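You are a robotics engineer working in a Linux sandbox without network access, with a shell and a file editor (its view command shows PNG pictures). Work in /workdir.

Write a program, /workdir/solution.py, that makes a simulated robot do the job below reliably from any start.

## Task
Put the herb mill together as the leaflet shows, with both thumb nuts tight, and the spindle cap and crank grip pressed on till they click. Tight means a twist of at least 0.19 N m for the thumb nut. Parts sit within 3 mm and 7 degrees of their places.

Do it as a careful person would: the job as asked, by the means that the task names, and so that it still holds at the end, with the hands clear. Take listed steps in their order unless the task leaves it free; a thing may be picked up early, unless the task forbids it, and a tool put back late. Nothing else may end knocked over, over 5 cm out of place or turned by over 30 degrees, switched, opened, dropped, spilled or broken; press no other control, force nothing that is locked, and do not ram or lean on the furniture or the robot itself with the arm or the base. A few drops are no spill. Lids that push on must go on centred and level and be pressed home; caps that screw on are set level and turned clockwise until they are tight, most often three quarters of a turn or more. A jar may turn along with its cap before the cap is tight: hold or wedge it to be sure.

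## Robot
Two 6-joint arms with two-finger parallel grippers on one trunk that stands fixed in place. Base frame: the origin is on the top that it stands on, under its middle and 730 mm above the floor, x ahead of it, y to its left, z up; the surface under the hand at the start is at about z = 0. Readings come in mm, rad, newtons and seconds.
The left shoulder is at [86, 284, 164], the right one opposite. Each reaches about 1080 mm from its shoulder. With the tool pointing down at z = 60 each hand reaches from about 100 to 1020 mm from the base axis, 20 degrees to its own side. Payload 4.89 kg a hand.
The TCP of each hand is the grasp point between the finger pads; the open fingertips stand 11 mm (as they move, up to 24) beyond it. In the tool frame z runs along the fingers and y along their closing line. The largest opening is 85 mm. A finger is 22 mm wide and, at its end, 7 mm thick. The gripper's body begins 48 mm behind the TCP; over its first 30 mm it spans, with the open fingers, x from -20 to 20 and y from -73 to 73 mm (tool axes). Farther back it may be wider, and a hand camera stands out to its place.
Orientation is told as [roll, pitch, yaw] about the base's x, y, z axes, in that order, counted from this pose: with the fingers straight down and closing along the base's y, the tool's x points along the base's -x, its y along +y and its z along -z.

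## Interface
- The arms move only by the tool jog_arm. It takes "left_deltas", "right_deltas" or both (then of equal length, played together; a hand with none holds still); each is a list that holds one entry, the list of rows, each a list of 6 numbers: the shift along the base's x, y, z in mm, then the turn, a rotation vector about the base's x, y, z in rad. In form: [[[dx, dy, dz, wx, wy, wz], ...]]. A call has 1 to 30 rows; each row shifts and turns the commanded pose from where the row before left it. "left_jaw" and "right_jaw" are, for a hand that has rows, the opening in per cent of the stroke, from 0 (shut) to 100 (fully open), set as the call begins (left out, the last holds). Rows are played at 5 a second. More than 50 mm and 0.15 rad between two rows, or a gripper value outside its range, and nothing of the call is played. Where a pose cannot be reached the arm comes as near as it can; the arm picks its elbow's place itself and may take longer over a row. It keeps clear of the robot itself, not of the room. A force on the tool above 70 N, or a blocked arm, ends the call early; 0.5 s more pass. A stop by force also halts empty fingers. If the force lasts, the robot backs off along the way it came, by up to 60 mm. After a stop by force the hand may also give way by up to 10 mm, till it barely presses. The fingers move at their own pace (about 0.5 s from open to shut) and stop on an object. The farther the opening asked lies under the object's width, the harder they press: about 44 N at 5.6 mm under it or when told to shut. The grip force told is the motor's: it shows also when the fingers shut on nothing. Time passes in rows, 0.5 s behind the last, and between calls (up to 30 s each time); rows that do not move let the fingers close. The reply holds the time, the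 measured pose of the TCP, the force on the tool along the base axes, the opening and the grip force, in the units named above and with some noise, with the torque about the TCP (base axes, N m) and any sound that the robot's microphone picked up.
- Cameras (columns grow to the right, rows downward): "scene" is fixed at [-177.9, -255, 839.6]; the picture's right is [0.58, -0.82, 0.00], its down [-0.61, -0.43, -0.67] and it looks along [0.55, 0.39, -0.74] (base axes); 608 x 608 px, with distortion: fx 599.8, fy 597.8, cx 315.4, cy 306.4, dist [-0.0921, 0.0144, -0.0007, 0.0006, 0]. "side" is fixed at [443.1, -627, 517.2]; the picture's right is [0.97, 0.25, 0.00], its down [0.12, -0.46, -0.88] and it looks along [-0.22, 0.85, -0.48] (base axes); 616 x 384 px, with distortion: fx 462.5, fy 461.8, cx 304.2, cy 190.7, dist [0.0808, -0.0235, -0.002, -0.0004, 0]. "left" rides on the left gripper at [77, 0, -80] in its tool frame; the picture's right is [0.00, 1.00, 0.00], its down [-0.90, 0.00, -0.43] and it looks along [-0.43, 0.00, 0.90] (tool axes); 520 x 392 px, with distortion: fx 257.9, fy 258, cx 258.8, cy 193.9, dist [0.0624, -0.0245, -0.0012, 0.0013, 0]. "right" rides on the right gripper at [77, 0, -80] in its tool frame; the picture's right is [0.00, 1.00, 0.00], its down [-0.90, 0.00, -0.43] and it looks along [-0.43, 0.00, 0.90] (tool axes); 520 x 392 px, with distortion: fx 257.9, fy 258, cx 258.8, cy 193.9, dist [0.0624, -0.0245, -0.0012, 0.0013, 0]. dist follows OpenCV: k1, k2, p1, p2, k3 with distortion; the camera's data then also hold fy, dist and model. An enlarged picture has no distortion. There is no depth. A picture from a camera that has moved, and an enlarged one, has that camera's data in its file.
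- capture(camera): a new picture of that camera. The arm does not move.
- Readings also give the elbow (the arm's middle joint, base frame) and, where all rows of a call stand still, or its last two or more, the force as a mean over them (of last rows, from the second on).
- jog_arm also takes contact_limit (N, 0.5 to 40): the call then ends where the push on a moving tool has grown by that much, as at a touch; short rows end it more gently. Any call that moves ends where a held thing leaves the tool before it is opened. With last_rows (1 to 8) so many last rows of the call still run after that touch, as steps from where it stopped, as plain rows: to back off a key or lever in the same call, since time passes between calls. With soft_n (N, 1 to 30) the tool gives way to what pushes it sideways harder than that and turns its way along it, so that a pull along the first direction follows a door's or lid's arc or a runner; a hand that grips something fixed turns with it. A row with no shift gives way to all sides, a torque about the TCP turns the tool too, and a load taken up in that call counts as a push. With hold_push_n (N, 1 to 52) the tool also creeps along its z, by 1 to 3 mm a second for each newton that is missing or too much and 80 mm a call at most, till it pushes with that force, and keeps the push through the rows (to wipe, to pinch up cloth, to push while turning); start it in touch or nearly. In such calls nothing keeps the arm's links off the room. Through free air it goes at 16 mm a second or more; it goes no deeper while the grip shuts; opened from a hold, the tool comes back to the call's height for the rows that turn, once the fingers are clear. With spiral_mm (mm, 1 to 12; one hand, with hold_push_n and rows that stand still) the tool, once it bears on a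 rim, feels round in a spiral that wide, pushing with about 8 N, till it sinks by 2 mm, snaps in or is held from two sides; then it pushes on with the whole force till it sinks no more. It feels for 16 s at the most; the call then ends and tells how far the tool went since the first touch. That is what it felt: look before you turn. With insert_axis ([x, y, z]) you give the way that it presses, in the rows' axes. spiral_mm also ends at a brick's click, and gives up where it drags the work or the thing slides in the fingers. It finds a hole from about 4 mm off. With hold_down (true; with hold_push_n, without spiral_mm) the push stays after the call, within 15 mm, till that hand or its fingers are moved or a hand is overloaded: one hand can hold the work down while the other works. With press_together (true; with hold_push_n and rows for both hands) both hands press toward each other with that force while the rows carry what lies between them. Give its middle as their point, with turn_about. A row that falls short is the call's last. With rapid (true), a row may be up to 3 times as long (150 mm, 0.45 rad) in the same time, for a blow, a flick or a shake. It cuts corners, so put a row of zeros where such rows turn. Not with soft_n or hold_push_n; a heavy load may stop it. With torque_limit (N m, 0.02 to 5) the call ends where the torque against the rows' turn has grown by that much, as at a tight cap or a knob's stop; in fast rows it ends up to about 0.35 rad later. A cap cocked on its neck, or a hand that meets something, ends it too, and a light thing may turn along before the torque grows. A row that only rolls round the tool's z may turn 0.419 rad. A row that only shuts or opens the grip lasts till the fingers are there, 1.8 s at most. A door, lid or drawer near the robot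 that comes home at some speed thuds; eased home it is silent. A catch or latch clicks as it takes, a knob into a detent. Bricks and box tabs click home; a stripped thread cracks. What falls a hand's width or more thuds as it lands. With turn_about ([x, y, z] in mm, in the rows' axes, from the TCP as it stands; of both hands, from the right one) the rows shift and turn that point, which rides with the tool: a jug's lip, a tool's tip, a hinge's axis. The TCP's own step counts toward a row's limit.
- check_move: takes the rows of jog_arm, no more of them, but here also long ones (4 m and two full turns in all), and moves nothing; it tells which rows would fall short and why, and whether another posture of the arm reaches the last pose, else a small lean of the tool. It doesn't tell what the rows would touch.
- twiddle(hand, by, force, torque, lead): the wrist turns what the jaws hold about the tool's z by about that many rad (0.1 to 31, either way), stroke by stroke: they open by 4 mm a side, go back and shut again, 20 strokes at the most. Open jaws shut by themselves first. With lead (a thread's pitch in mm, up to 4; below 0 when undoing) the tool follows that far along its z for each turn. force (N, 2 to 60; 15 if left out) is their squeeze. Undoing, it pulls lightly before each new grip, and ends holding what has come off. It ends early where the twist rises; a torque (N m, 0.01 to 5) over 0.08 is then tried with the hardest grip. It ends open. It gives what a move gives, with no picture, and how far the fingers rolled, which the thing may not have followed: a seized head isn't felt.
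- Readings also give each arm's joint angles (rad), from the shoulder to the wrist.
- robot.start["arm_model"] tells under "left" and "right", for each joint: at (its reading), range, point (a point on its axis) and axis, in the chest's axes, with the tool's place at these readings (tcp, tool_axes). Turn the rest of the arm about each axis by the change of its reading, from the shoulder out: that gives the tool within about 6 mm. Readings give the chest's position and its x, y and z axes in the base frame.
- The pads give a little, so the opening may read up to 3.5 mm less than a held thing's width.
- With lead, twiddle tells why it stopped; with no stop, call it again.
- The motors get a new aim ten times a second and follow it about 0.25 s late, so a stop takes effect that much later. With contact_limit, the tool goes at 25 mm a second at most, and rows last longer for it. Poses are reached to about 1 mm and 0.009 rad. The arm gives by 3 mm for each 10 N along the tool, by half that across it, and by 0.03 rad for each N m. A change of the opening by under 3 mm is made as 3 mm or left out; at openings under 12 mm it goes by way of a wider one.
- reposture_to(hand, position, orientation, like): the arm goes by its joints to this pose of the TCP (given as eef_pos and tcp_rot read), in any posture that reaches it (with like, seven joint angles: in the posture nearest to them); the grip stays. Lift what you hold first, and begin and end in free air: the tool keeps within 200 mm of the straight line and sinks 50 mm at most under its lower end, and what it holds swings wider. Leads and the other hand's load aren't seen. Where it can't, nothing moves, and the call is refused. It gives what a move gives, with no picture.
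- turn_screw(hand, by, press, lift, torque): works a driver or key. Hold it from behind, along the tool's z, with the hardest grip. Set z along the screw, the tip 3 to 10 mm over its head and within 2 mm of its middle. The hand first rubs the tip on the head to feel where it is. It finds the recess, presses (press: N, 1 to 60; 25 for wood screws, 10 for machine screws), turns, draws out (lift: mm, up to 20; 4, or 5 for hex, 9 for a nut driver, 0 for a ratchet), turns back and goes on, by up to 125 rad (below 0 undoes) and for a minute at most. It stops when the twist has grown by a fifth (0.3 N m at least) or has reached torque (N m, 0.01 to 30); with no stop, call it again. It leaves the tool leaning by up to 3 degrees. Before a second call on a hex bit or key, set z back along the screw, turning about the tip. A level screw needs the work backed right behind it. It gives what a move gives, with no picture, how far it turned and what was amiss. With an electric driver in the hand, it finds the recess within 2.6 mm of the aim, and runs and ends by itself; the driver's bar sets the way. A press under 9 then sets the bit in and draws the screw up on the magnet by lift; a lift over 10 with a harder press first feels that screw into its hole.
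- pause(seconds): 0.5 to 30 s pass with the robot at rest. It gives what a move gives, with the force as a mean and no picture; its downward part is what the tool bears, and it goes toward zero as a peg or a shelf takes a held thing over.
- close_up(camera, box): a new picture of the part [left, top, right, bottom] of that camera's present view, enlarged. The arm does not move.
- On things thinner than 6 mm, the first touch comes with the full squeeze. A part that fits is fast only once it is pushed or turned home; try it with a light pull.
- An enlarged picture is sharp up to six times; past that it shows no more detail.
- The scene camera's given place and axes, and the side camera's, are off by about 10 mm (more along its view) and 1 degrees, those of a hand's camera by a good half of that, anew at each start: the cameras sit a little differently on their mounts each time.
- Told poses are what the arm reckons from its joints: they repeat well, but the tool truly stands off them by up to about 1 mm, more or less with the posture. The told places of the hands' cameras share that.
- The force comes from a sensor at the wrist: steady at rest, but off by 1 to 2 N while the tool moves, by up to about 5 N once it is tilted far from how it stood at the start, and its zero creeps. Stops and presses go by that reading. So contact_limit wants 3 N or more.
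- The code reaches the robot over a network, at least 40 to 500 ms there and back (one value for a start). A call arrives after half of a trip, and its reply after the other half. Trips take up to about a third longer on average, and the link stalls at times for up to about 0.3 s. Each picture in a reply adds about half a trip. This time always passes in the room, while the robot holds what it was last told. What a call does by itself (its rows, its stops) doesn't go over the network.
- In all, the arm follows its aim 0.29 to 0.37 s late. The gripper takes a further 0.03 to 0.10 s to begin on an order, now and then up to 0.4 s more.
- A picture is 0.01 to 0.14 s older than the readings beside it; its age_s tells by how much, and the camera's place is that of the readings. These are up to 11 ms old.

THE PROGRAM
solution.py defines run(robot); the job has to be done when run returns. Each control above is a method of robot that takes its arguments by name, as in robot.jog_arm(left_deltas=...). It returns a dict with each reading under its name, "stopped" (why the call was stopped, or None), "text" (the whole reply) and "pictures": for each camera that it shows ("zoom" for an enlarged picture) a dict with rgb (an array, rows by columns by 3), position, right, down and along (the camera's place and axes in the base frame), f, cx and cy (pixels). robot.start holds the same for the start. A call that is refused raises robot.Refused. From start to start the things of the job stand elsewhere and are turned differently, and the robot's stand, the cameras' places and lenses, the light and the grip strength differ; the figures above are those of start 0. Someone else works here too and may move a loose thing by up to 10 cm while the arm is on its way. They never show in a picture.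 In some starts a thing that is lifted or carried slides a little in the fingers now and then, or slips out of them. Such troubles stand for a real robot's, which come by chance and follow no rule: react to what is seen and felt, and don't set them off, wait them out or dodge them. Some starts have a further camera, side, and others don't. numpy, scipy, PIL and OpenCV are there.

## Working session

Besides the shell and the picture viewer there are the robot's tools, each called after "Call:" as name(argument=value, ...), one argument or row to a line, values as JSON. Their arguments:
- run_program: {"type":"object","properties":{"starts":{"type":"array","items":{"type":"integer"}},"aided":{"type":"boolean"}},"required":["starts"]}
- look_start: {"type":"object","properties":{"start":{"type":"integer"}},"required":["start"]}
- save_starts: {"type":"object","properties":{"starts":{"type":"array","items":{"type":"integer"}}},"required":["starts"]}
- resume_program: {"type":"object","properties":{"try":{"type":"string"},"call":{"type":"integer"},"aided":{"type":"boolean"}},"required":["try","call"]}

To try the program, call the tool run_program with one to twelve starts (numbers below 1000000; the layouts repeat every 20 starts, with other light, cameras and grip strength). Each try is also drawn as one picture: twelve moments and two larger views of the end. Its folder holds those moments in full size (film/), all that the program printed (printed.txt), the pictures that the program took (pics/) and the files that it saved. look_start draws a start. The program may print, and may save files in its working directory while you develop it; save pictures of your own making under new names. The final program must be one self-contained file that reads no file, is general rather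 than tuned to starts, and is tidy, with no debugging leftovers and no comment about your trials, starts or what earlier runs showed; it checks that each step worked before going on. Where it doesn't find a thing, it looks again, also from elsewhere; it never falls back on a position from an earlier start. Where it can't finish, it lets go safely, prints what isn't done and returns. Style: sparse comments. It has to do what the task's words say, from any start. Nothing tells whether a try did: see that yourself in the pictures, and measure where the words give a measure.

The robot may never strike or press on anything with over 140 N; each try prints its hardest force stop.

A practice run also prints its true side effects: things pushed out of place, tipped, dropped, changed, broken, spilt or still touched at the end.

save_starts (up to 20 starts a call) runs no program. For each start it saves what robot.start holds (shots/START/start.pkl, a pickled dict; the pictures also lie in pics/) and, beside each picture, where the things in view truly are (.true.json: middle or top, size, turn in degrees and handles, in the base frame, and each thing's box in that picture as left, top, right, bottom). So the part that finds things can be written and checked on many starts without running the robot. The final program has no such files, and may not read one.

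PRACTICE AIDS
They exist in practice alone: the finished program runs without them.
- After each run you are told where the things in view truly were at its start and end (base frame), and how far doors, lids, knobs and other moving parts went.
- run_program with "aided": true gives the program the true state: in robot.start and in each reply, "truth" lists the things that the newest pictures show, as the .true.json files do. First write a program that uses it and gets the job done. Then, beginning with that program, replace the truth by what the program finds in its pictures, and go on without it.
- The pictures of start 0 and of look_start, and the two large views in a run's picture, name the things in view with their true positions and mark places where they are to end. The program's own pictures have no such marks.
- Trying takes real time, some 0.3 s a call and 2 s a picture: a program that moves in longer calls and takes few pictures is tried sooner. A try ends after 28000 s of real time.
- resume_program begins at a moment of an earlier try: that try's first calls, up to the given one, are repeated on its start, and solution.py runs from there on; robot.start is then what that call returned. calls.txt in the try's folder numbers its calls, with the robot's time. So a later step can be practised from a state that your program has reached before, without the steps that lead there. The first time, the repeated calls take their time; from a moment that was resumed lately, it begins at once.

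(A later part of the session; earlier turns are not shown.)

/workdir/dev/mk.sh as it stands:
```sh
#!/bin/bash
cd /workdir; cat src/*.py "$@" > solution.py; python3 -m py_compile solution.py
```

Call:
run_program(
  starts=[24],
  aided=true,
)

```text
start 24: the program ran to its end; ended at 729 s after 516 calls; force stops 0; side effects: none; picture: runs/042_start24/film.png
truly, at the start (base frame, mm): mill housing middle [370.0, 254.0, 52.0], turned 90.0 degrees; catch drawer middle [194.0, 344.0, 19.0], turned 171.0 degrees; spindle middle [376.0, 433.0, 59.0], turned -110.0 degrees; burr spring middle [275.0, 370.0, 6.0], turned -177.0 degrees; cone burr middle [199.0, 536.0, 10.0], turned -130.0 degrees; ring burr middle [452.0, 550.0, 15.0], turned -79.0 degrees; hopper middle [370.0, -7.0, 21.0], turned -96.0 degrees; crank middle [31.0, 114.0, 10.0], turned 31.0 degrees; thumb nut middle [235.0, 217.0, 11.0], turned 178.0 degrees; thumb nut middle [480.0, 14.0, 11.0], turned -175.0 degrees; spindle cap middle [320.0, 138.0, 8.0], turned -114.0 degrees; crank grip middle [76.0, 192.0, 16.0], turned -105.0 degrees; spindle stand middle [376.0, 433.0, 15.0], turned -110.0 degrees; cornflower tea packet middle [410.0, -122.0, 10.0], turned -90.0 degrees; leaflet middle [577.0, 288.0, 133.0], turned -88.0 degrees; marigold tea packet middle [310.0, -122.0, 10.0], turned -90.0 degrees
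truly, at the end (base frame, mm): mill housing middle [371.0, 254.0, 52.0], turned 90.0 degrees; catch drawer middle [194.0, 344.0, 19.0], turned 171.0 degrees; spindle middle [359.0, 254.0, 103.0], turned 13.0 degrees; burr spring middle [170.0, 50.0, 6.0], turned 153.0 degrees; cone burr middle [260.0, 50.0, 10.0], turned -81.0 degrees; ring burr middle [452.0, 550.0, 15.0], turned -79.0 degrees; hopper middle [370.0, -7.0, 21.0], turned -96.0 degrees; crank middle [31.0, 114.0, 10.0], turned 31.0 degrees; thumb nut middle [235.0, 217.0, 11.0], turned 178.0 degrees; thumb nut middle [499.0, -9.0, 11.0], turned -112.0 degrees; spindle cap middle [291.0, 109.0, 8.0], turned -31.0 degrees; crank grip middle [201.0, 141.0, 16.0], turned -107.0 degrees; cream mailer right back ear middle [361.0, -505.0, 2.0], turned to 0.0 degrees (shut 90.0, open 0.0); cream mailer right lid wing middle [447.0, -493.0, 2.0], turned to 0.0 degrees (shut 90.0, open 0.0); cream mailer back wall middle [363.0, -390.0, 2.0], turned to -0.0 degrees (shut 90.0, open 0.0); cream mailer lid middle [446.0, -390.0, 2.0], turned to -0.0 degrees (shut 90.0, open 0.0)
truly, parts that move: cream mailer right back ear turns from 90 (shut) to 0 (open) degrees: 0 at the start, 0 to 0 on the way, 0 at the end; cream mailer right lid wing turns from 90 (shut) to 0 (open) degrees: 0 at the start, 0 to 0 on the way, 0 at the end; cream mailer back wall turns from 90 (shut) to 0 (open) degrees: -0 at the start, -0 to -0 on the way, -0 at the end; cream mailer lid turns from 90 (shut) to 0 (open) degrees: -0 at the start, -0 to -0 on the way, -0 at the end; cream mailer left inner wall turns from 90 (shut) to 0 (open) degrees: 0 at the start, 0 to 0 on the way, 0 at the end; cream mailer left wall top turns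 from 90 (shut) to 0 (open) degrees: 0 at the start, 0 to 0 on the way, 0 at the end; cream mailer left outer wall turns from 90 (shut) to 0 (open) degrees: -0 at the start, -0 to -0 on the way, -0 at the end; cream mailer left back ear turns from 90 (shut) to 0 (open) degrees: 0 at the start, 0 to 0 on the way, 0 at the end
grip 90 recovered [201. 141.   0.]
cone 90 recovered [259.  50.   0.]
spring 90 recovered [169.  50.   0.]
cap 90 recovered [290. 109.   0.]
nut 180 recovered [499.  -9.   0.]
spindle 90 recovered [359. 254.  51.]
The herb mill is together.
```

```bash
cd /workdir
rm -rf /tmp/src_v2; cp -r src /tmp/src_v2; dev/mk.sh dev/log.py; cat dev/all.sh; dev/all.sh 2>&1 | cut -c1-250
```

```text
#!/bin/bash
cd /workdir; L=${@:-$(seq 0 19)}; export OMP_NUM_THREADS=1 OPENBLAS_NUM_THREADS=1
echo $L | tr ' ' '\n' | xargs -P2 -I{} sh -c 'timeout 150 python3 dev/dry.py {} > /tmp/dry{}.txt 2>&1'
for n in $L; do uniq /tmp/dry$n.txt | grep -v "is together" | sed 's/Not done.*//; s/few(37):approach:housing//' | tr '\n' ' ' | cut -c1-420; echo; done
--- 0 The nut took a twist of 0.35 N m.    clock 560 calls 260 cpu 24 site[-18.  51.   0.] out:ring>260,230 out:nut>350,-70 pitch:cone:25 out:cone>170,170 PINCH lean90 head-50 

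--- 1 The nut took a twist of 0.35 N m.    clock 571 calls 258 cpu 20 pitch:ring:35 out:ring>260,200 pitch:drawer:15 out:drawer>290,320 pitch:cone:8 out:cone>470,350 pitch:grip:15 out:grip>440,-40 PINCH lean90 head60 

--- 2 The nut took a twist of 0.35 N m.    clock 569 calls 268 cpu 24 site[  5. -43.   0.] out:drawer>320,410 out:cone>290,-100 pitch:cap:25 out:cap>170,-10 pitch:spring:25 out:spring>440,350 pitch:housing:8 PINCH lean90 head-90 

--- 3 The nut took a twist of 0.35 N m.    clock 566 calls 258 cpu 23 site[ 84. 140.   0.] pitch:drawer:35 out:drawer>500,-160 pitch:nut:25 out:nut>200,-70 pitch:cone:55 out:cone>170,-160 pitch:housing:15 PINCH lean90 head30 

--- 4 The nut took a twist of 0.35 N m.    clock 672 calls 301 cpu 40 site[-48.  60.   0.] slow:choose_site::9 out:crank>170,50 pitch:drawer:35 out:drawer>200,-100 pitch:nut:8 out:nut>170,170 pitch:cone:25 out:cone>290,50 out:cap>500,-70 pitch:spring

--- 5 The nut took a twist of 0.35 N m.    clock 499 calls 234 cpu 17 pitch:drawer:35 out:drawer>320,-70 pitch:nut:8 out:nut>230,170 PINCH lean90 head0 

--- 6 The nut took a twist of 0.35 N m.    clock 506 calls 235 cpu 17 pitch:ring:15 out:ring>170,170 out:cone>170,80 PINCH lean90 head0 

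--- 7 The nut took a twist of 0.35 N m.    clock 531 calls 252 cpu 22 pitch:ring:25 out:ring>320,260 pitch:drawer:25 out:drawer>170,80 pitch:cone:45 out:cone>170,-130 pitch:spring:15 out:spring>320,350 PINCH lean90 head0 

--- 8 The nut took a twist of 0.35 N m.    clock 530 calls 252 cpu 20 pitch:ring:15 out:ring>440,290 pitch:drawer:15 out:drawer>260,230 out:nut>260,110 out:cone>230,20 PINCH lean90 head-30 

--- 9 The nut took a twist of 0.35 N m.    clock 516 calls 243 cpu 19 pitch:ring:25 out:ring>440,350 pitch:drawer:25 out:drawer>230,-40 pitch:spring:15 out:spring>170,80 PINCH lean90 head80 

--- 10 The nut took a twist of 0.35 N m.    clock 514 calls 246 cpu 20 pitch:drawer:25 out:drawer>470,350 pitch:nut:15 out:nut>290,260 pitch:cone:25 out:cone>200,80 NOPINCH 

--- 11 The nut took a twist of 0.35 N m.    clock 605 calls 274 cpu 26 pitch:ring:15 out:ring>380,350 out:crank>200,50 pitch:drawer:15 out:drawer>260,260 out:cap>320,-70 pitch:spring:25 out:spring>170,-100 pitch:grip:25 out:grip>230,-160 PINCH lean90

--- 12 The nut took a twist of 0.35 N m.    clock 507 calls 243 cpu 20 pitch:ring:25 out:ring>320,260 pitch:drawer:35 out:drawer>320,410 pitch:spring:25 out:spring>410,350 PINCH lean90 head-0 

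--- 13 The nut took a twist of 0.35 N m.    clock 590 calls 269 cpu 29 site[-144.   90.    0.] pitch:ring:35 out:ring>320,200 pitch:drawer:45 out:drawer>440,170 pitch:cone:35 out:cone>290,290 out:spring>290,-130 pitch:housing:25 PINCH lean90 head-110

--- 14 The nut took a twist of 0.35 N m.    clock 566 calls 256 cpu 20 out:hopper>380,-100 pitch:drawer:35 out:drawer>350,230 pitch:cone:25 out:cone>200,50 pitch:spring:8 out:spring>260,-10 PINCH lean90 head-110 

--- 15 The nut took a twist of 0.35 N m.    clock 497 calls 234 cpu 15 pitch:ring:8 out:ring>260,200 out:spring>350,170 PINCH lean90 head90 

--- 16 The nut took a twist of 0.35 N m.    clock 509 calls 236 cpu 17 pitch:ring:8 out:ring>290,320 pitch:crank:8 out:crank>290,-70 PINCH lean90 head0 

--- 17 The nut took a twist of 0.35 N m.    clock 556 calls 254 cpu 22 pitch:drawer:8 out:drawer>380,410 pitch:nut:8 out:nut>290,20 pitch:cone:35 out:cone>380,20 pitch:spring:8 out:spring>320,320 PINCH lean90 head0 

--- 18 The nut took a twist of 0.35 N m.    clock 628 calls 275 cpu 24 site[ 22. -46.   0.] out:crank>320,50 pitch:drawer:8 out:drawer>320,410 out:nut>380,140 pitch:spring:8 out:spring>470,260 PINCH lean90 head20 

--- 19 The nut took a twist of 0.35 N m.    clock 520 calls 239 cpu 17 site[ 24. -12.   0.] out:spring>350,50 PINCH lean90 head-20 
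```

Call:
run_program(
  starts=[27,28,58,73,43,34,50,44,41,57],
  aided=true,
)

```text
start 27: the program ran to its end; ended at 1101 s after 707 calls; force stops 0; side effects: none; picture: runs/043_start27/film.png
truly, at the start (base frame, mm): mill housing middle [340.0, 87.0, 52.0], turned -97.0 degrees; catch drawer middle [174.0, 140.0, 19.0], turned -30.0 degrees; spindle middle [435.0, 302.0, 59.0], turned -89.0 degrees; burr spring middle [280.0, 371.0, 6.0], turned 118.0 degrees; cone burr middle [91.0, 281.0, 10.0], turned -80.0 degrees; ring burr middle [401.0, 421.0, 15.0], turned -35.0 degrees; hopper middle [440.0, -138.0, 21.0], turned 76.0 degrees; crank middle [266.0, -85.0, 10.0], turned 55.0 degrees; thumb nut middle [351.0, -87.0, 11.0], turned -117.0 degrees; thumb nut middle [259.0, -174.0, 11.0], turned 51.0 degrees; spindle cap middle [169.0, -24.0, 8.0], turned 33.0 degrees; crank grip middle [341.0, -139.0, 16.0], turned 83.0 degrees; spindle stand middle [435.0, 302.0, 15.0], turned -89.0 degrees; leaflet middle [631.0, 146.0, 133.0], turned -89.0 degrees; cornflower tea packet middle [460.0, -272.0, 10.0], turned -90.0 degrees; marigold tea packet middle [360.0, -272.0, 10.0], turned -90.0 degrees
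truly, at the end (base frame, mm): mill housing middle [340.0, 87.0, 52.0], turned -97.0 degrees; catch drawer middle [334.0, 88.0, 29.0], turned -97.0 degrees; spindle middle [352.0, 85.0, 103.0], turned -97.0 degrees; cone burr middle [352.0, 85.0, 88.0], turned -28.0 degrees; ring burr middle [352.0, 85.0, 75.0], turned -42.0 degrees; hopper middle [352.0, 85.0, 111.0], turned 83.0 degrees; crank middle [348.0, 50.0, 144.0], turned -97.0 degrees; thumb nut middle [360.0, 147.0, 105.0], turned -147.0 degrees; thumb nut middle [344.0, 24.0, 105.0], turned -7.0 degrees; spindle cap middle [352.0, 84.0, 156.0], turned 27.0 degrees; crank grip middle [343.0, 14.0, 153.0], turned 78.0 degrees; cream mailer left back ear middle [411.0, -425.0, 2.0], turned to 0.0 degrees (shut 90.0, open 0.0); cream mailer back wall middle [413.0, -540.0, 2.0], turned to -0.0 degrees (shut 90.0, open 0.0); cream mailer middle [327.0, -540.0, 2.0], turned -90.0 degrees; cream mailer left outer wall middle [327.0, -417.0, 2.0], turned to -0.0 degrees (shut 90.0, open 0.0); cream mailer left wall top middle [327.0, -385.0, 2.0], turned to 0.0 degrees (shut 90.0, open 0.0)
truly, parts that move: cream mailer left back ear turns from 90 (shut) to 0 (open) degrees: 0 at the start, 0 to 0 on the way, 0 at the end; cream mailer back wall turns from 90 (shut) to 0 (open) degrees: -0 at the start, -0 to -0 on the way, -0 at the end; cream mailer left outer wall turns from 90 (shut) to 0 (open) degrees: -0 at the start, -0 to -0 on the way, -0 at the end; cream mailer left inner wall turns from 90 (shut) to 0 (open) degrees: 0 at the start, 0 to 0 on the way, 0 at the end; cream mailer left wall top turns from 90 (shut) to 0 (open) degrees: 0 at the start, 0 to 0 on the way, 0 at the end
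Trying again: the drawer slipped out of the fingers
Trying again: the drawer slipped out of the fingers
The nut took a twist of 0.32 N m.
The nut took a twist of 0.36 N m.
The herb mill is together.

start 28: the program ran to its end; ended at 1125 s after 735 calls; force stops 0; side effects: none; picture: runs/043_start28/film.png
truly, at the start (base frame, mm): mill housing middle [399.0, 31.0, 52.0], turned -87.0 degrees; catch drawer middle [251.0, 283.0, 19.0], turned 86.0 degrees; spindle middle [340.0, 163.0, 59.0], turned -94.0 degrees; burr spring middle [338.0, 270.0, 6.0], turned 172.0 degrees; cone burr middle [244.0, -15.0, 10.0], turned 118.0 degrees; ring burr middle [505.0, 387.0, 15.0], turned -178.0 degrees; hopper middle [566.0, -193.0, 21.0], turned -178.0 degrees; crank middle [168.0, 111.0, 10.0], turned 111.0 degrees; thumb nut middle [443.0, -110.0, 11.0], turned 15.0 degrees; thumb nut middle [258.0, 50.0, 11.0], turned -168.0 degrees; spindle cap middle [166.0, -41.0, 8.0], turned 33.0 degrees; crank grip middle [276.0, -132.0, 16.0], turned 81.0 degrees; cornflower tea packet middle [460.0, -272.0, 10.0], turned -90.0 degrees; leaflet middle [615.0, 121.0, 133.0], turned -95.0 degrees; leaflet middle [680.0, -540.0, 148.0], turned -90.0 degrees; marigold tea packet middle [360.0, -272.0, 10.0], turned -90.0 degrees
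truly, at the end (base frame, mm): mill housing middle [398.0, 31.0, 52.0], turned -87.0 degrees; catch drawer middle [393.0, 30.0, 29.0], turned -87.0 degrees; spindle middle [411.0, 31.0, 103.0], turned -85.0 degrees; burr spring middle [412.0, 31.0, 72.0], turned 175.0 degrees; cone burr middle [411.0, 31.0, 88.0], turned 132.0 degrees; ring burr middle [411.0, 32.0, 75.0], turned -168.0 degrees; hopper middle [412.0, 31.0, 111.0], turned 93.0 degrees; crank middle [415.0, -4.0, 143.0], turned -85.0 degrees; thumb nut middle [414.0, -31.0, 105.0], turned -3.0 degrees; thumb nut middle [408.0, 93.0, 105.0], turned -53.0 degrees; spindle cap middle [412.0, 30.0, 156.0], turned 36.0 degrees; crank grip middle [418.0, -41.0, 153.0], turned 84.0 degrees; cream mailer left back ear middle [411.0, -425.0, 2.0], turned to 0.0 degrees (shut 90.0, open 0.0); cream mailer back wall middle [412.0, -540.0, 2.0], turned to -0.0 degrees (shut 90.0, open 0.0); cream mailer middle [327.0, -540.0, 2.0], turned -90.0 degrees; cream mailer left outer wall middle [327.0, -418.0, 2.0], turned to -0.0 degrees (shut 90.0, open 0.0)
truly, parts that move: cream mailer left back ear turns from 90 (shut) to 0 (open) degrees: 0 at the start, 0 to 0 on the way, 0 at the end; cream mailer back wall turns from 90 (shut) to 0 (open) degrees: -0 at the start, -0 to -0 on the way, -0 at the end; cream mailer left outer wall turns from 90 (shut) to 0 (open) degrees: -0 at the start, -0 to -0 on the way, -0 at the end; cream mailer left inner wall turns from 90 (shut) to 0 (open) degrees: 0 at the start, 0 to 0 on the way, 0 at the end; cream mailer left lid wing turns from 90 (shut) to 0 (open) degrees: 0 at the start, 0 to 0 on the way, 0 at the end
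Trying again: the ring slipped out of the fingers
The nut took a twist of 0.33 N m.
The nut took a twist of 0.33 N m.
The herb mill is together.

start 58: the program ran to its end; ended at 1126 s after 649 calls; force stops 0; side effects: none; picture: runs/043_start58/film.png
truly, at the start (base frame, mm): mill housing middle [191.0, 237.0, 52.0], turned 20.0 degrees; catch drawer middle [280.0, 432.0, 19.0], turned -89.0 degrees; spindle middle [416.0, 350.0, 59.0], turned -74.0 degrees; burr spring middle [452.0, 523.0, 6.0], turned -65.0 degrees; cone burr middle [310.0, 562.0, 10.0], turned 158.0 degrees; ring burr middle [369.0, 226.0, 15.0], turned 108.0 degrees; hopper middle [156.0, 21.0, 21.0], turned -31.0 degrees; crank middle [310.0, 70.0, 10.0], turned -140.0 degrees; thumb nut middle [413.0, 14.0, 11.0], turned -95.0 degrees; thumb nut middle [179.0, 117.0, 11.0], turned -177.0 degrees; spindle cap middle [439.0, 189.0, 8.0], turned 113.0 degrees; crank grip middle [408.0, 62.0, 16.0], turned -34.0 degrees; leaflet middle [633.0, 201.0, 133.0], turned -91.0 degrees; spindle stand middle [416.0, 350.0, 15.0], turned -74.0 degrees; cornflower tea packet middle [460.0, -172.0, 10.0], turned -90.0 degrees; marigold tea packet middle [360.0, -172.0, 10.0], turned -90.0 degrees
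truly, at the end (base frame, mm): mill housing middle [227.0, 204.0, 52.0], turned 28.0 degrees; catch drawer middle [230.0, 200.0, 29.0], turned 28.0 degrees; spindle middle [221.0, 215.0, 103.0], turned -62.0 degrees; burr spring middle [221.0, 215.0, 72.0], turned -27.0 degrees; cone burr middle [221.0, 215.0, 88.0], turned 153.0 degrees; ring burr middle [221.0, 215.0, 75.0], turned 106.0 degrees; hopper middle [221.0, 215.0, 111.0], turned 28.0 degrees; crank middle [252.0, 231.0, 144.0], turned 28.0 degrees; thumb nut middle [166.0, 186.0, 105.0], turned -148.0 degrees; thumb nut middle [276.0, 244.0, 105.0], turned 127.0 degrees; spindle cap middle [222.0, 215.0, 156.0], turned 111.0 degrees; crank grip middle [284.0, 248.0, 153.0], turned -37.0 degrees; cream mailer back wall middle [412.0, -440.0, 2.0], turned to -0.0 degrees (shut 90.0, open 0.0); cream mailer middle [327.0, -440.0, 2.0], turned -90.0 degrees; cream mailer right back ear middle [411.0, -555.0, 2.0], turned to 0.0 degrees (shut 90.0, open 0.0); cream mailer right outer wall middle [327.0, -563.0, 2.0], turned to -0.0 degrees (shut 90.0, open 0.0)
truly, parts that move: cream mailer lid turns from 90 (shut) to 0 (open) degrees: -0 at the start, -0 to -0 on the way, -0 at the end; cream mailer left back ear turns from 90 (shut) to 0 (open) degrees: 0 at the start, 0 to 0 on the way, 0 at the end; cream mailer left outer wall turns from 90 (shut) to 0 (open) degrees: -0 at the start, -0 to -0 on the way, -0 at the end; cream mailer left lid wing turns from 90 (shut) to 0 (open) degrees: 0 at the start, 0 to 0 on the way, 0 at the end; cream mailer left inner wall turns from 90 (shut) to 0 (open) degrees: 0 at the start, 0 to 0 on the way, 0 at the end; cream mailer back wall turns from 90 (shut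) to 0 (open) degrees: -0 at the start, -0 to -0 on the way, -0 at the end; cream mailer right back ear turns from 90 (shut) to 0 (open) degrees: 0 at the start, 0 to 0 on the way, 0 at the end; cream mailer right outer wall turns from 90 (shut) to 0 (open) degrees: -0 at the start, -0 to -0 on the way, -0 at the end
The nut took a twist of 0.34 N m.
The nut took a twist of 0.36 N m.
The herb mill is together.

start 73: the program ran to its end; ended at 1292 s after 905 calls; force stops 0; side effects: none; picture: runs/043_start73/film.png
truly, at the start (base frame, mm): mill housing middle [142.0, 128.0, 52.0], turned 167.0 degrees; catch drawer middle [186.0, 268.0, 19.0], turned 94.0 degrees; spindle middle [381.0, 314.0, 59.0], turned -71.0 degrees; burr spring middle [318.0, -26.0, 6.0], turned 132.0 degrees; cone burr middle [285.0, 456.0, 10.0], turned -45.0 degrees; ring burr middle [212.0, 425.0, 15.0], turned 138.0 degrees; hopper middle [478.0, -152.0, 21.0], turned -92.0 degrees; crank middle [407.0, 77.0, 10.0], turned -135.0 degrees; thumb nut middle [385.0, -138.0, 11.0], turned 74.0 degrees; thumb nut middle [404.0, -13.0, 11.0], turned -16.0 degrees; spindle cap middle [233.0, -172.0, 8.0], turned 3.0 degrees; crank grip middle [458.0, -27.0, 16.0], turned -130.0 degrees; cornflower tea packet middle [460.0, -272.0, 10.0], turned -90.0 degrees; marigold tea packet middle [360.0, -272.0, 10.0], turned -90.0 degrees; leaflet middle [631.0, 109.0, 133.0], turned -90.0 degrees; cream mailer left lid wing middle [497.0, -437.0, 2.0], turned to 0.0 degrees (shut 90.0, open 0.0)
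truly, at the end (base frame, mm): mill housing middle [245.0, -8.0, 52.0], turned 153.0 degrees; catch drawer middle [248.0, -3.0, 29.0], turned 153.0 degrees; spindle middle [239.0, -19.0, 103.0], turned -26.0 degrees; burr spring middle [239.0, -19.0, 72.0], turned 147.0 degrees; cone burr middle [240.0, -19.0, 88.0], turned -80.0 degrees; ring burr middle [240.0, -19.0, 75.0], turned 137.0 degrees; hopper middle [239.0, -19.0, 111.0], turned -26.0 degrees; crank middle [208.0, -4.0, 144.0], turned 154.0 degrees; thumb nut middle [184.0, 9.0, 105.0], turned 57.0 degrees; thumb nut middle [295.0, -47.0, 105.0], turned -36.0 degrees; spindle cap middle [238.0, -19.0, 156.0], turned 7.0 degrees; crank grip middle [175.0, 12.0, 153.0], turned -120.0 degrees; cream mailer left back ear middle [411.0, -425.0, 2.0], turned to 0.0 degrees (shut 90.0, open 0.0); cream mailer back wall middle [412.0, -540.0, 2.0], turned to -0.0 degrees (shut 90.0, open 0.0); cream mailer middle [327.0, -540.0, 2.0], turned -90.0 degrees; cream mailer left outer wall middle [327.0, -418.0, 2.0], turned to -0.0 degrees (shut 90.0, open 0.0)
truly, parts that move: cream mailer left lid wing turns from 90 (shut) to 0 (open) degrees: 0 at the start, 0 to 0 on the way, 0 at the end; cream mailer left back ear turns from 90 (shut) to 0 (open) degrees: 0 at the start, 0 to 0 on the way, 0 at the end; cream mailer back wall turns from 90 (shut) to 0 (open) degrees: -0 at the start, -0 to -0 on the way, -0 at the end; cream mailer left outer wall turns from 90 (shut) to 0 (open) degrees: -0 at the start, -0 to -0 on the way, -0 at the end; cream mailer left inner wall turns from 90 (shut) to 0 (open) degrees: 0 at the start, 0 to 0 on the way, 0 at the end; cream mailer left wall top turns from 90 (shut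) to 0 (open) degrees: 0 at the start, 0 to 0 on the way, 0 at the end
Trying again: the fingers did not close on the drawer
Trying again: the housing slipped out of the fingers
Trying again: it did not check out
Trying again: the cone slipped out of the fingers
Trying again: the ring slipped out of the fingers
The nut took a twist of 0.35 N m.
The nut took a twist of 0.29 N m.
The herb mill is together.

start 43: the program ran to its end; ended at 1194 s after 769 calls; force stops 0; side effects: none; picture: runs/043_start43/film.png
truly, at the start (base frame, mm): mill housing middle [223.0, 192.0, 52.0], turned -113.0 degrees; catch drawer middle [218.0, 417.0, 19.0], turned -151.0 degrees; spindle middle [375.0, 211.0, 59.0], turned -59.0 degrees; burr spring middle [134.0, 64.0, 6.0], turned 173.0 degrees; cone burr middle [54.0, 283.0, 10.0], turned -97.0 degrees; ring burr middle [372.0, 321.0, 15.0], turned 95.0 degrees; hopper middle [352.0, -139.0, 21.0], turned -86.0 degrees; crank middle [271.0, -71.0, 10.0], turned 64.0 degrees; thumb nut middle [201.0, 7.0, 11.0], turned 23.0 degrees; thumb nut middle [78.0, 82.0, 11.0], turned 19.0 degrees; spindle cap middle [252.0, -146.0, 8.0], turned -156.0 degrees; crank grip middle [131.0, -117.0, 16.0], turned 121.0 degrees; leaflet middle [534.0, 115.0, 133.0], turned -90.0 degrees; spindle stand middle [375.0, 211.0, 15.0], turned -59.0 degrees; cornflower tea packet middle [360.0, -272.0, 10.0], turned -90.0 degrees
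truly, at the end (base frame, mm): mill housing middle [321.0, 62.0, 52.0], turned -120.0 degrees; catch drawer middle [316.0, 65.0, 29.0], turned -120.0 degrees; spindle middle [332.0, 55.0, 103.0], turned -30.0 degrees; burr spring middle [331.0, 55.0, 72.0], turned 179.0 degrees; cone burr middle [332.0, 55.0, 88.0], turned -19.0 degrees; ring burr middle [332.0, 56.0, 75.0], turned 94.0 degrees; hopper middle [332.0, 55.0, 111.0], turned -120.0 degrees; crank middle [314.0, 25.0, 144.0], turned -120.0 degrees; thumb nut middle [301.0, 2.0, 105.0], turned 1.0 degrees; thumb nut middle [362.0, 109.0, 105.0], turned -52.0 degrees; spindle cap middle [331.0, 54.0, 156.0], turned -156.0 degrees; crank grip middle [296.0, -7.0, 153.0], turned 123.0 degrees; leaflet middle [580.0, -540.0, 148.0], turned -90.0 degrees; cream mailer left lid wing middle [397.0, -437.0, 2.0], turned to 0.0 degrees (shut 90.0, open 0.0); cream mailer lid middle [396.0, -540.0, 2.0], turned to -0.0 degrees (shut 90.0, open 0.0); cream mailer left back ear middle [311.0, -425.0, 2.0], turned to 0.0 degrees (shut 90.0, open 0.0)
truly, parts that move: cream mailer left lid wing turns from 90 (shut) to 0 (open) degrees: 0 at the start, 0 to 0 on the way, 0 at the end; cream mailer lid turns from 90 (shut) to 0 (open) degrees: -0 at the start, -0 to -0 on the way, -0 at the end; cream mailer left back ear turns from 90 (shut) to 0 (open) degrees: 0 at the start, 0 to 0 on the way, 0 at the end
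Trying again: the nut slipped out of the fingers
Trying again: the nut slipped out of the fingers
Trying again: the ring slipped out of the fingers
The nut took a twist of 0.33 N m.
The nut took a twist of 0.34 N m.
The herb mill is together.

start 34: the program ran to its end; ended at 1091 s after 707 calls; force stops 0; side effects: none; picture: runs/043_start34/film.png
truly, at the start (base frame, mm): mill housing middle [374.0, 90.0, 52.0], turned 34.0 degrees; catch drawer middle [523.0, 420.0, 19.0], turned 50.0 degrees; spindle middle [412.0, 307.0, 59.0], turned -74.0 degrees; burr spring middle [229.0, 230.0, 6.0], turned 126.0 degrees; cone burr middle [136.0, 187.0, 10.0], turned -163.0 degrees; ring burr middle [322.0, 345.0, 15.0], turned -21.0 degrees; hopper middle [394.0, -114.0, 21.0], turned 79.0 degrees; crank middle [117.0, -6.0, 10.0], turned 132.0 degrees; thumb nut middle [227.0, -140.0, 11.0], turned -45.0 degrees; thumb nut middle [157.0, -137.0, 11.0], turned 33.0 degrees; spindle cap middle [218.0, 129.0, 8.0], turned -89.0 degrees; crank grip middle [218.0, -71.0, 16.0], turned 158.0 degrees; leaflet middle [629.0, 100.0, 133.0], turned -90.0 degrees; cornflower tea packet middle [460.0, -272.0, 10.0], turned -90.0 degrees; spindle stand middle [412.0, 307.0, 15.0], turned -74.0 degrees; marigold tea packet middle [360.0, -272.0, 10.0], turned -90.0 degrees
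truly, at the end (base frame, mm): mill housing middle [373.0, 90.0, 52.0], turned 33.0 degrees; catch drawer middle [376.0, 85.0, 29.0], turned 33.0 degrees; spindle middle [367.0, 100.0, 103.0], turned -57.0 degrees; burr spring middle [366.0, 100.0, 72.0], turned 131.0 degrees; cone burr middle [366.0, 101.0, 88.0], turned -170.0 degrees; ring burr middle [366.0, 100.0, 75.0], turned -16.0 degrees; hopper middle [366.0, 100.0, 111.0], turned 33.0 degrees; crank middle [396.0, 119.0, 144.0], turned 33.0 degrees; thumb nut middle [418.0, 135.0, 105.0], turned -51.0 degrees; thumb nut middle [314.0, 66.0, 105.0], turned 43.0 degrees; spindle cap middle [367.0, 101.0, 156.0], turned -85.0 degrees; crank grip middle [426.0, 140.0, 153.0], turned 161.0 degrees; cream mailer left back ear middle [411.0, -425.0, 2.0], turned to 0.0 degrees (shut 90.0, open 0.0); cream mailer back wall middle [412.0, -540.0, 2.0], turned to -0.0 degrees (shut 90.0, open 0.0); cream mailer middle [327.0, -540.0, 2.0], turned -90.0 degrees; cream mailer left outer wall middle [327.0, -418.0, 2.0], turned to -0.0 degrees (shut 90.0, open 0.0)
truly, parts that move: cream mailer left back ear turns from 90 (shut) to 0 (open) degrees: 0 at the start, 0 to 0 on the way, 0 at the end; cream mailer back wall turns from 90 (shut) to 0 (open) degrees: -0 at the start, -0 to -0 on the way, -0 at the end; cream mailer left outer wall turns from 90 (shut) to 0 (open) degrees: -0 at the start, -0 to -0 on the way, -0 at the end; cream mailer left inner wall turns from 90 (shut) to 0 (open) degrees: 0 at the start, 0 to 0 on the way, 0 at the end
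Trying again: the hopper slipped out of the fingers
Trying again: the ring slipped out of the fingers
Trying again: the ring slipped out of the fingers
The nut took a twist of 0.39 N m.
The nut took a twist of 0.37 N m.
Trying again: the crank slipped out of the fingers
The herb mill is together.

start 50: the program ran to its end; ended at 1073 s after 607 calls; force stops 0; side effects: none; picture: runs/043_start50/film.png
truly, at the start (base frame, mm): mill housing middle [362.0, 98.0, 52.0], turned 82.0 degrees; catch drawer middle [436.0, 427.0, 19.0], turned -107.0 degrees; spindle middle [403.0, 243.0, 59.0], turned -68.0 degrees; burr spring middle [252.0, 142.0, 6.0], turned -131.0 degrees; cone burr middle [190.0, 286.0, 10.0], turned -23.0 degrees; ring burr middle [371.0, 332.0, 15.0], turned -55.0 degrees; hopper middle [418.0, -115.0, 21.0], turned 91.0 degrees; crank middle [298.0, -144.0, 10.0], turned 91.0 degrees; thumb nut middle [208.0, 203.0, 11.0], turned -121.0 degrees; thumb nut middle [237.0, -177.0, 11.0], turned -121.0 degrees; spindle cap middle [506.0, -200.0, 8.0], turned -157.0 degrees; crank grip middle [195.0, -4.0, 16.0], turned 139.0 degrees; spindle stand middle [403.0, 243.0, 15.0], turned -68.0 degrees; leaflet middle [630.0, 46.0, 133.0], turned -89.0 degrees; cornflower tea packet middle [460.0, -272.0, 10.0], turned -90.0 degrees; marigold tea packet middle [360.0, -272.0, 10.0], turned -90.0 degrees
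truly, at the end (base frame, mm): mill housing middle [361.0, 99.0, 52.0], turned 82.0 degrees; catch drawer middle [367.0, 99.0, 29.0], turned 82.0 degrees; spindle middle [349.0, 102.0, 103.0], turned -99.0 degrees; burr spring middle [349.0, 100.0, 72.0], turned -128.0 degrees; cone burr middle [349.0, 101.0, 88.0], turned -58.0 degrees; ring burr middle [349.0, 101.0, 75.0], turned -49.0 degrees; hopper middle [349.0, 101.0, 111.0], turned 82.0 degrees; crank middle [354.0, 136.0, 143.0], turned 81.0 degrees; thumb nut middle [358.0, 162.0, 105.0], turned -120.0 degrees; thumb nut middle [340.0, 39.0, 105.0], turned -136.0 degrees; spindle cap middle [349.0, 103.0, 156.0], turned -150.0 degrees; crank grip middle [359.0, 172.0, 152.0], turned 141.0 degrees; cream mailer left back ear middle [411.0, -425.0, 2.0], turned to 0.0 degrees (shut 90.0, open 0.0); cream mailer back wall middle [412.0, -540.0, 2.0], turned to -0.0 degrees (shut 90.0, open 0.0); cream mailer middle [327.0, -540.0, 2.0], turned -90.0 degrees; cream mailer left outer wall middle [327.0, -418.0, 2.0], turned to -0.0 degrees (shut 90.0, open 0.0)
truly, parts that move: cream mailer left back ear turns from 90 (shut) to 0 (open) degrees: 0 at the start, 0 to 0 on the way, 0 at the end; cream mailer back wall turns from 90 (shut) to 0 (open) degrees: -0 at the start, -0 to -0 on the way, -0 at the end; cream mailer left outer wall turns from 90 (shut) to 0 (open) degrees: -0 at the start, -0 to -0 on the way, -0 at the end; cream mailer left inner wall turns from 90 (shut) to 0 (open) degrees: 0 at the start, 0 to 0 on the way, 0 at the end; cream mailer left wall top turns from 90 (shut) to 0 (open) degrees: 0 at the start, 0 to 0 on the way, 0 at the end; cream mailer left lid wing turns from 90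 (shut) to 0 (open) degrees: 0 at the start, 0 to 0 on the way, 0 at the end
The nut took a twist of 0.34 N m.
The nut took a twist of 0.33 N m.
The herb mill is together.

start 44: the program ran to its end; ended at 1099 s after 697 calls; force stops 0; side effects: none; picture: runs/043_start44/film.png
truly, at the start (base frame, mm): mill housing middle [370.0, 254.0, 52.0], turned 90.0 degrees; catch drawer middle [194.0, 344.0, 19.0], turned 171.0 degrees; spindle middle [376.0, 433.0, 59.0], turned -110.0 degrees; burr spring middle [275.0, 370.0, 6.0], turned -177.0 degrees; cone burr middle [199.0, 536.0, 10.0], turned -130.0 degrees; ring burr middle [452.0, 550.0, 15.0], turned -79.0 degrees; hopper middle [370.0, -7.0, 21.0], turned -96.0 degrees; crank middle [31.0, 114.0, 10.0], turned 31.0 degrees; thumb nut middle [235.0, 217.0, 11.0], turned 178.0 degrees; thumb nut middle [480.0, 14.0, 11.0], turned -175.0 degrees; spindle cap middle [320.0, 138.0, 8.0], turned -114.0 degrees; crank grip middle [76.0, 192.0, 16.0], turned -105.0 degrees; spindle stand middle [376.0, 433.0, 15.0], turned -110.0 degrees; leaflet middle [577.0, 288.0, 133.0], turned -88.0 degrees; cornflower tea packet middle [410.0, -122.0, 10.0], turned -90.0 degrees; marigold tea packet middle [310.0, -122.0, 10.0], turned -90.0 degrees
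truly, at the end (base frame, mm): mill housing middle [325.0, 198.0, 52.0], turned 97.0 degrees; catch drawer middle [331.0, 198.0, 29.0], turned 97.0 degrees; spindle middle [313.0, 198.0, 103.0], turned -83.0 degrees; cone burr middle [313.0, 197.0, 88.0], turned 168.0 degrees; ring burr middle [313.0, 197.0, 75.0], turned -70.0 degrees; hopper middle [313.0, 197.0, 111.0], turned -83.0 degrees; crank middle [308.0, 232.0, 144.0], turned 97.0 degrees; thumb nut middle [305.0, 258.0, 105.0], turned 138.0 degrees; thumb nut middle [320.0, 135.0, 105.0], turned 95.0 degrees; spindle cap middle [313.0, 199.0, 156.0], turned -106.0 degrees; crank grip middle [303.0, 269.0, 153.0], turned -48.0 degrees; cream mailer right back ear middle [361.0, -505.0, 2.0], turned to 0.0 degrees (shut 90.0, open 0.0); cream mailer right lid wing middle [447.0, -493.0, 2.0], turned to 0.0 degrees (shut 90.0, open 0.0); cream mailer back wall middle [363.0, -390.0, 2.0], turned to -0.0 degrees (shut 90.0, open 0.0); cream mailer lid middle [446.0, -390.0, 2.0], turned to -0.0 degrees (shut 90.0, open 0.0); cream mailer right outer wall middle [277.0, -513.0, 2.0], turned to -0.0 degrees (shut 90.0, open 0.0)
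truly, parts that move: cream mailer right back ear turns from 90 (shut) to 0 (open) degrees: 0 at the start, 0 to 0 on the way, 0 at the end; cream mailer right lid wing turns from 90 (shut) to 0 (open) degrees: 0 at the start, 0 to 0 on the way, 0 at the end; cream mailer back wall turns from 90 (shut) to 0 (open) degrees: -0 at the start, -0 to -0 on the way, -0 at the end; cream mailer lid turns from 90 (shut) to 0 (open) degrees: -0 at the start, -0 to -0 on the way, -0 at the end; cream mailer left inner wall turns from 90 (shut) to 0 (open) degrees: 0 at the start, 0 to 0 on the way, 0 at the end; cream mailer left wall top turns from 90 (shut) to 0 (open) degrees: 0 at the start, 0 to 0 on the way, 0 at the end; cream mailer left lid wing turns from 90 (shut) to 0 (open) degrees: 0 at the start, 0 to 0 on the way, 0 at the end; cream mailer left back ear turns from 90 (shut) to 0 (open) degrees: 0 at the start, 0 to 0 on the way, 0 at the end
The nut took a twist of 0.38 N m.
The nut took a twist of 0.37 N m.
The herb mill is together.

start 41: the program ran to its end; ended at 1231 s after 672 calls; force stops 0; side effects: none; picture: runs/043_start41/film.png
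truly, at the start (base frame, mm): mill housing middle [403.0, 105.0, 52.0], turned -153.0 degrees; catch drawer middle [363.0, 389.0, 19.0], turned -97.0 degrees; spindle middle [427.0, 273.0, 59.0], turned -111.0 degrees; burr spring middle [199.0, 95.0, 6.0], turned 28.0 degrees; cone burr middle [484.0, 371.0, 10.0], turned 135.0 degrees; ring burr middle [148.0, 287.0, 15.0], turned -17.0 degrees; hopper middle [342.0, -85.0, 21.0], turned 145.0 degrees; crank middle [189.0, 19.0, 10.0], turned 101.0 degrees; thumb nut middle [361.0, -190.0, 11.0], turned 9.0 degrees; thumb nut middle [133.0, 15.0, 11.0], turned 131.0 degrees; spindle cap middle [483.0, -103.0, 8.0], turned 54.0 degrees; crank grip middle [566.0, -166.0, 16.0], turned -122.0 degrees; cornflower tea packet middle [460.0, -272.0, 10.0], turned -90.0 degrees; spindle stand middle [427.0, 273.0, 15.0], turned -111.0 degrees; leaflet middle [625.0, 81.0, 133.0], turned -92.0 degrees; marigold tea packet middle [360.0, -272.0, 10.0], turned -90.0 degrees
truly, at the end (base frame, mm): mill housing middle [403.0, 105.0, 52.0], turned -153.0 degrees; catch drawer middle [401.0, 110.0, 29.0], turned -153.0 degrees; spindle middle [409.0, 93.0, 103.0], turned -153.0 degrees; cone burr middle [409.0, 94.0, 88.0], turned 98.0 degrees; ring burr middle [409.0, 94.0, 75.0], turned -22.0 degrees; hopper middle [409.0, 94.0, 111.0], turned -153.0 degrees; crank middle [378.0, 78.0, 144.0], turned -153.0 degrees; thumb nut middle [354.0, 65.0, 105.0], turned 29.0 degrees; thumb nut middle [464.0, 122.0, 105.0], turned 119.0 degrees; spindle cap middle [408.0, 93.0, 156.0], turned 52.0 degrees; crank grip middle [345.0, 62.0, 153.0], turned -169.0 degrees; cream mailer left back ear middle [411.0, -425.0, 2.0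], turned to 0.0 degrees (shut 90.0, open 0.0); cream mailer back wall middle [412.0, -540.0, 2.0], turned to -0.0 degrees (shut 90.0, open 0.0); cream mailer middle [327.0, -540.0, 2.0], turned -90.0 degrees; cream mailer left outer wall middle [327.0, -418.0, 2.0], turned to -0.0 degrees (shut 90.0, open 0.0); leaflet middle [625.0, 81.0, 133.0], turned -92.0 degrees
truly, parts that move: cream mailer left back ear turns from 90 (shut) to 0 (open) degrees: 0 at the start, 0 to 0 on the way, 0 at the end; cream mailer back wall turns from 90 (shut) to 0 (open) degrees: -0 at the start, -0 to -0 on the way, -0 at the end; cream mailer left outer wall turns from 90 (shut) to 0 (open) degrees: -0 at the start, -0 to -0 on the way, -0 at the end; cream mailer left lid wing turns from 90 (shut) to 0 (open) degrees: 0 at the start, 0 to 0 on the way, 0 at the end; cream mailer left inner wall turns from 90 (shut) to 0 (open) degrees: 0 at the start, 0 to 0 on the way, 0 at the end
The nut took a twist of 0.33 N m.
Trying again: the mill has been moved
The nut took a twist of 0.30 N m.
Trying again: the mill has been moved
The herb mill is together.

start 57: the program ran to its end; ended at 1018 s after 624 calls; force stops 0; side effects: none; picture: runs/043_start57/film.png
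truly, at the start (base frame, mm): mill housing middle [314.0, 170.0, 52.0], turned -92.0 degrees; catch drawer middle [353.0, 513.0, 19.0], turned 84.0 degrees; spindle middle [405.0, 310.0, 59.0], turned -91.0 degrees; burr spring middle [289.0, 365.0, 6.0], turned -23.0 degrees; cone burr middle [84.0, 245.0, 10.0], turned -98.0 degrees; ring burr middle [468.0, 419.0, 15.0], turned 101.0 degrees; hopper middle [367.0, -84.0, 21.0], turned -155.0 degrees; crank middle [134.0, 54.0, 10.0], turned -57.0 degrees; thumb nut middle [212.0, 8.0, 11.0], turned -172.0 degrees; thumb nut middle [196.0, 237.0, 11.0], turned -18.0 degrees; spindle cap middle [260.0, -51.0, 8.0], turned -74.0 degrees; crank grip middle [166.0, -44.0, 16.0], turned -94.0 degrees; spindle stand middle [405.0, 310.0, 15.0], turned -91.0 degrees; leaflet middle [572.0, 155.0, 133.0], turned -89.0 degrees; cornflower tea packet middle [410.0, -222.0, 10.0], turned -90.0 degrees; marigold tea packet middle [310.0, -222.0, 10.0], turned -90.0 degrees
truly, at the end (base frame, mm): mill housing middle [316.0, 172.0, 52.0], turned -92.0 degrees; catch drawer middle [310.0, 172.0, 29.0], turned -92.0 degrees; spindle middle [328.0, 171.0, 103.0], turned -91.0 degrees; burr spring middle [329.0, 171.0, 72.0], turned 1.0 degrees; cone burr middle [328.0, 171.0, 88.0], turned -112.0 degrees; ring burr middle [329.0, 171.0, 75.0], turned 97.0 degrees; hopper middle [329.0, 172.0, 111.0], turned -93.0 degrees; crank middle [328.0, 136.0, 144.0], turned -91.0 degrees; thumb nut middle [326.0, 109.0, 105.0], turned 120.0 degrees; thumb nut middle [331.0, 233.0, 105.0], turned -16.0 degrees; spindle cap middle [329.0, 171.0, 156.0], turned -77.0 degrees; crank grip middle [327.0, 100.0, 153.0], turned -99.0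 degrees; cream mailer back wall middle [363.0, -490.0, 2.0], turned to -0.0 degrees (shut 90.0, open 0.0); cream mailer lid middle [446.0, -490.0, 2.0], turned to -0.0 degrees (shut 90.0, open 0.0); leaflet middle [631.0, -490.0, 148.0], turned -90.0 degrees; cream mailer left back ear middle [361.0, -375.0, 2.0], turned to 0.0 degrees (shut 90.0, open 0.0)
truly, parts that move: cream mailer lid turns from 90 (shut) to 0 (open) degrees: -0 at the start, -0 to -0 on the way, -0 at the end; cream mailer left back ear turns from 90 (shut) to 0 (open) degrees: 0 at the start, 0 to 0 on the way, 0 at the end; cream mailer left lid wing turns from 90 (shut) to 0 (open) degrees: 0 at the start, 0 to 0 on the way, 0 at the end; cream mailer back wall turns from 90 (shut) to 0 (open) degrees: -0 at the start, -0 to -0 on the way, -0 at the end; cream mailer left inner wall turns from 90 (shut) to 0 (open) degrees: 0 at the start, 0 to 0 on the way, 0 at the end; cream mailer left wall top turns from 90 (shut) to 0 (open) degrees: 0 at the start, 0 to 0 on the way, 0 at the end
The nut took a twist of 0.33 N m.
The nut took a twist of 0.35 N m.
The herb mill is together.
```

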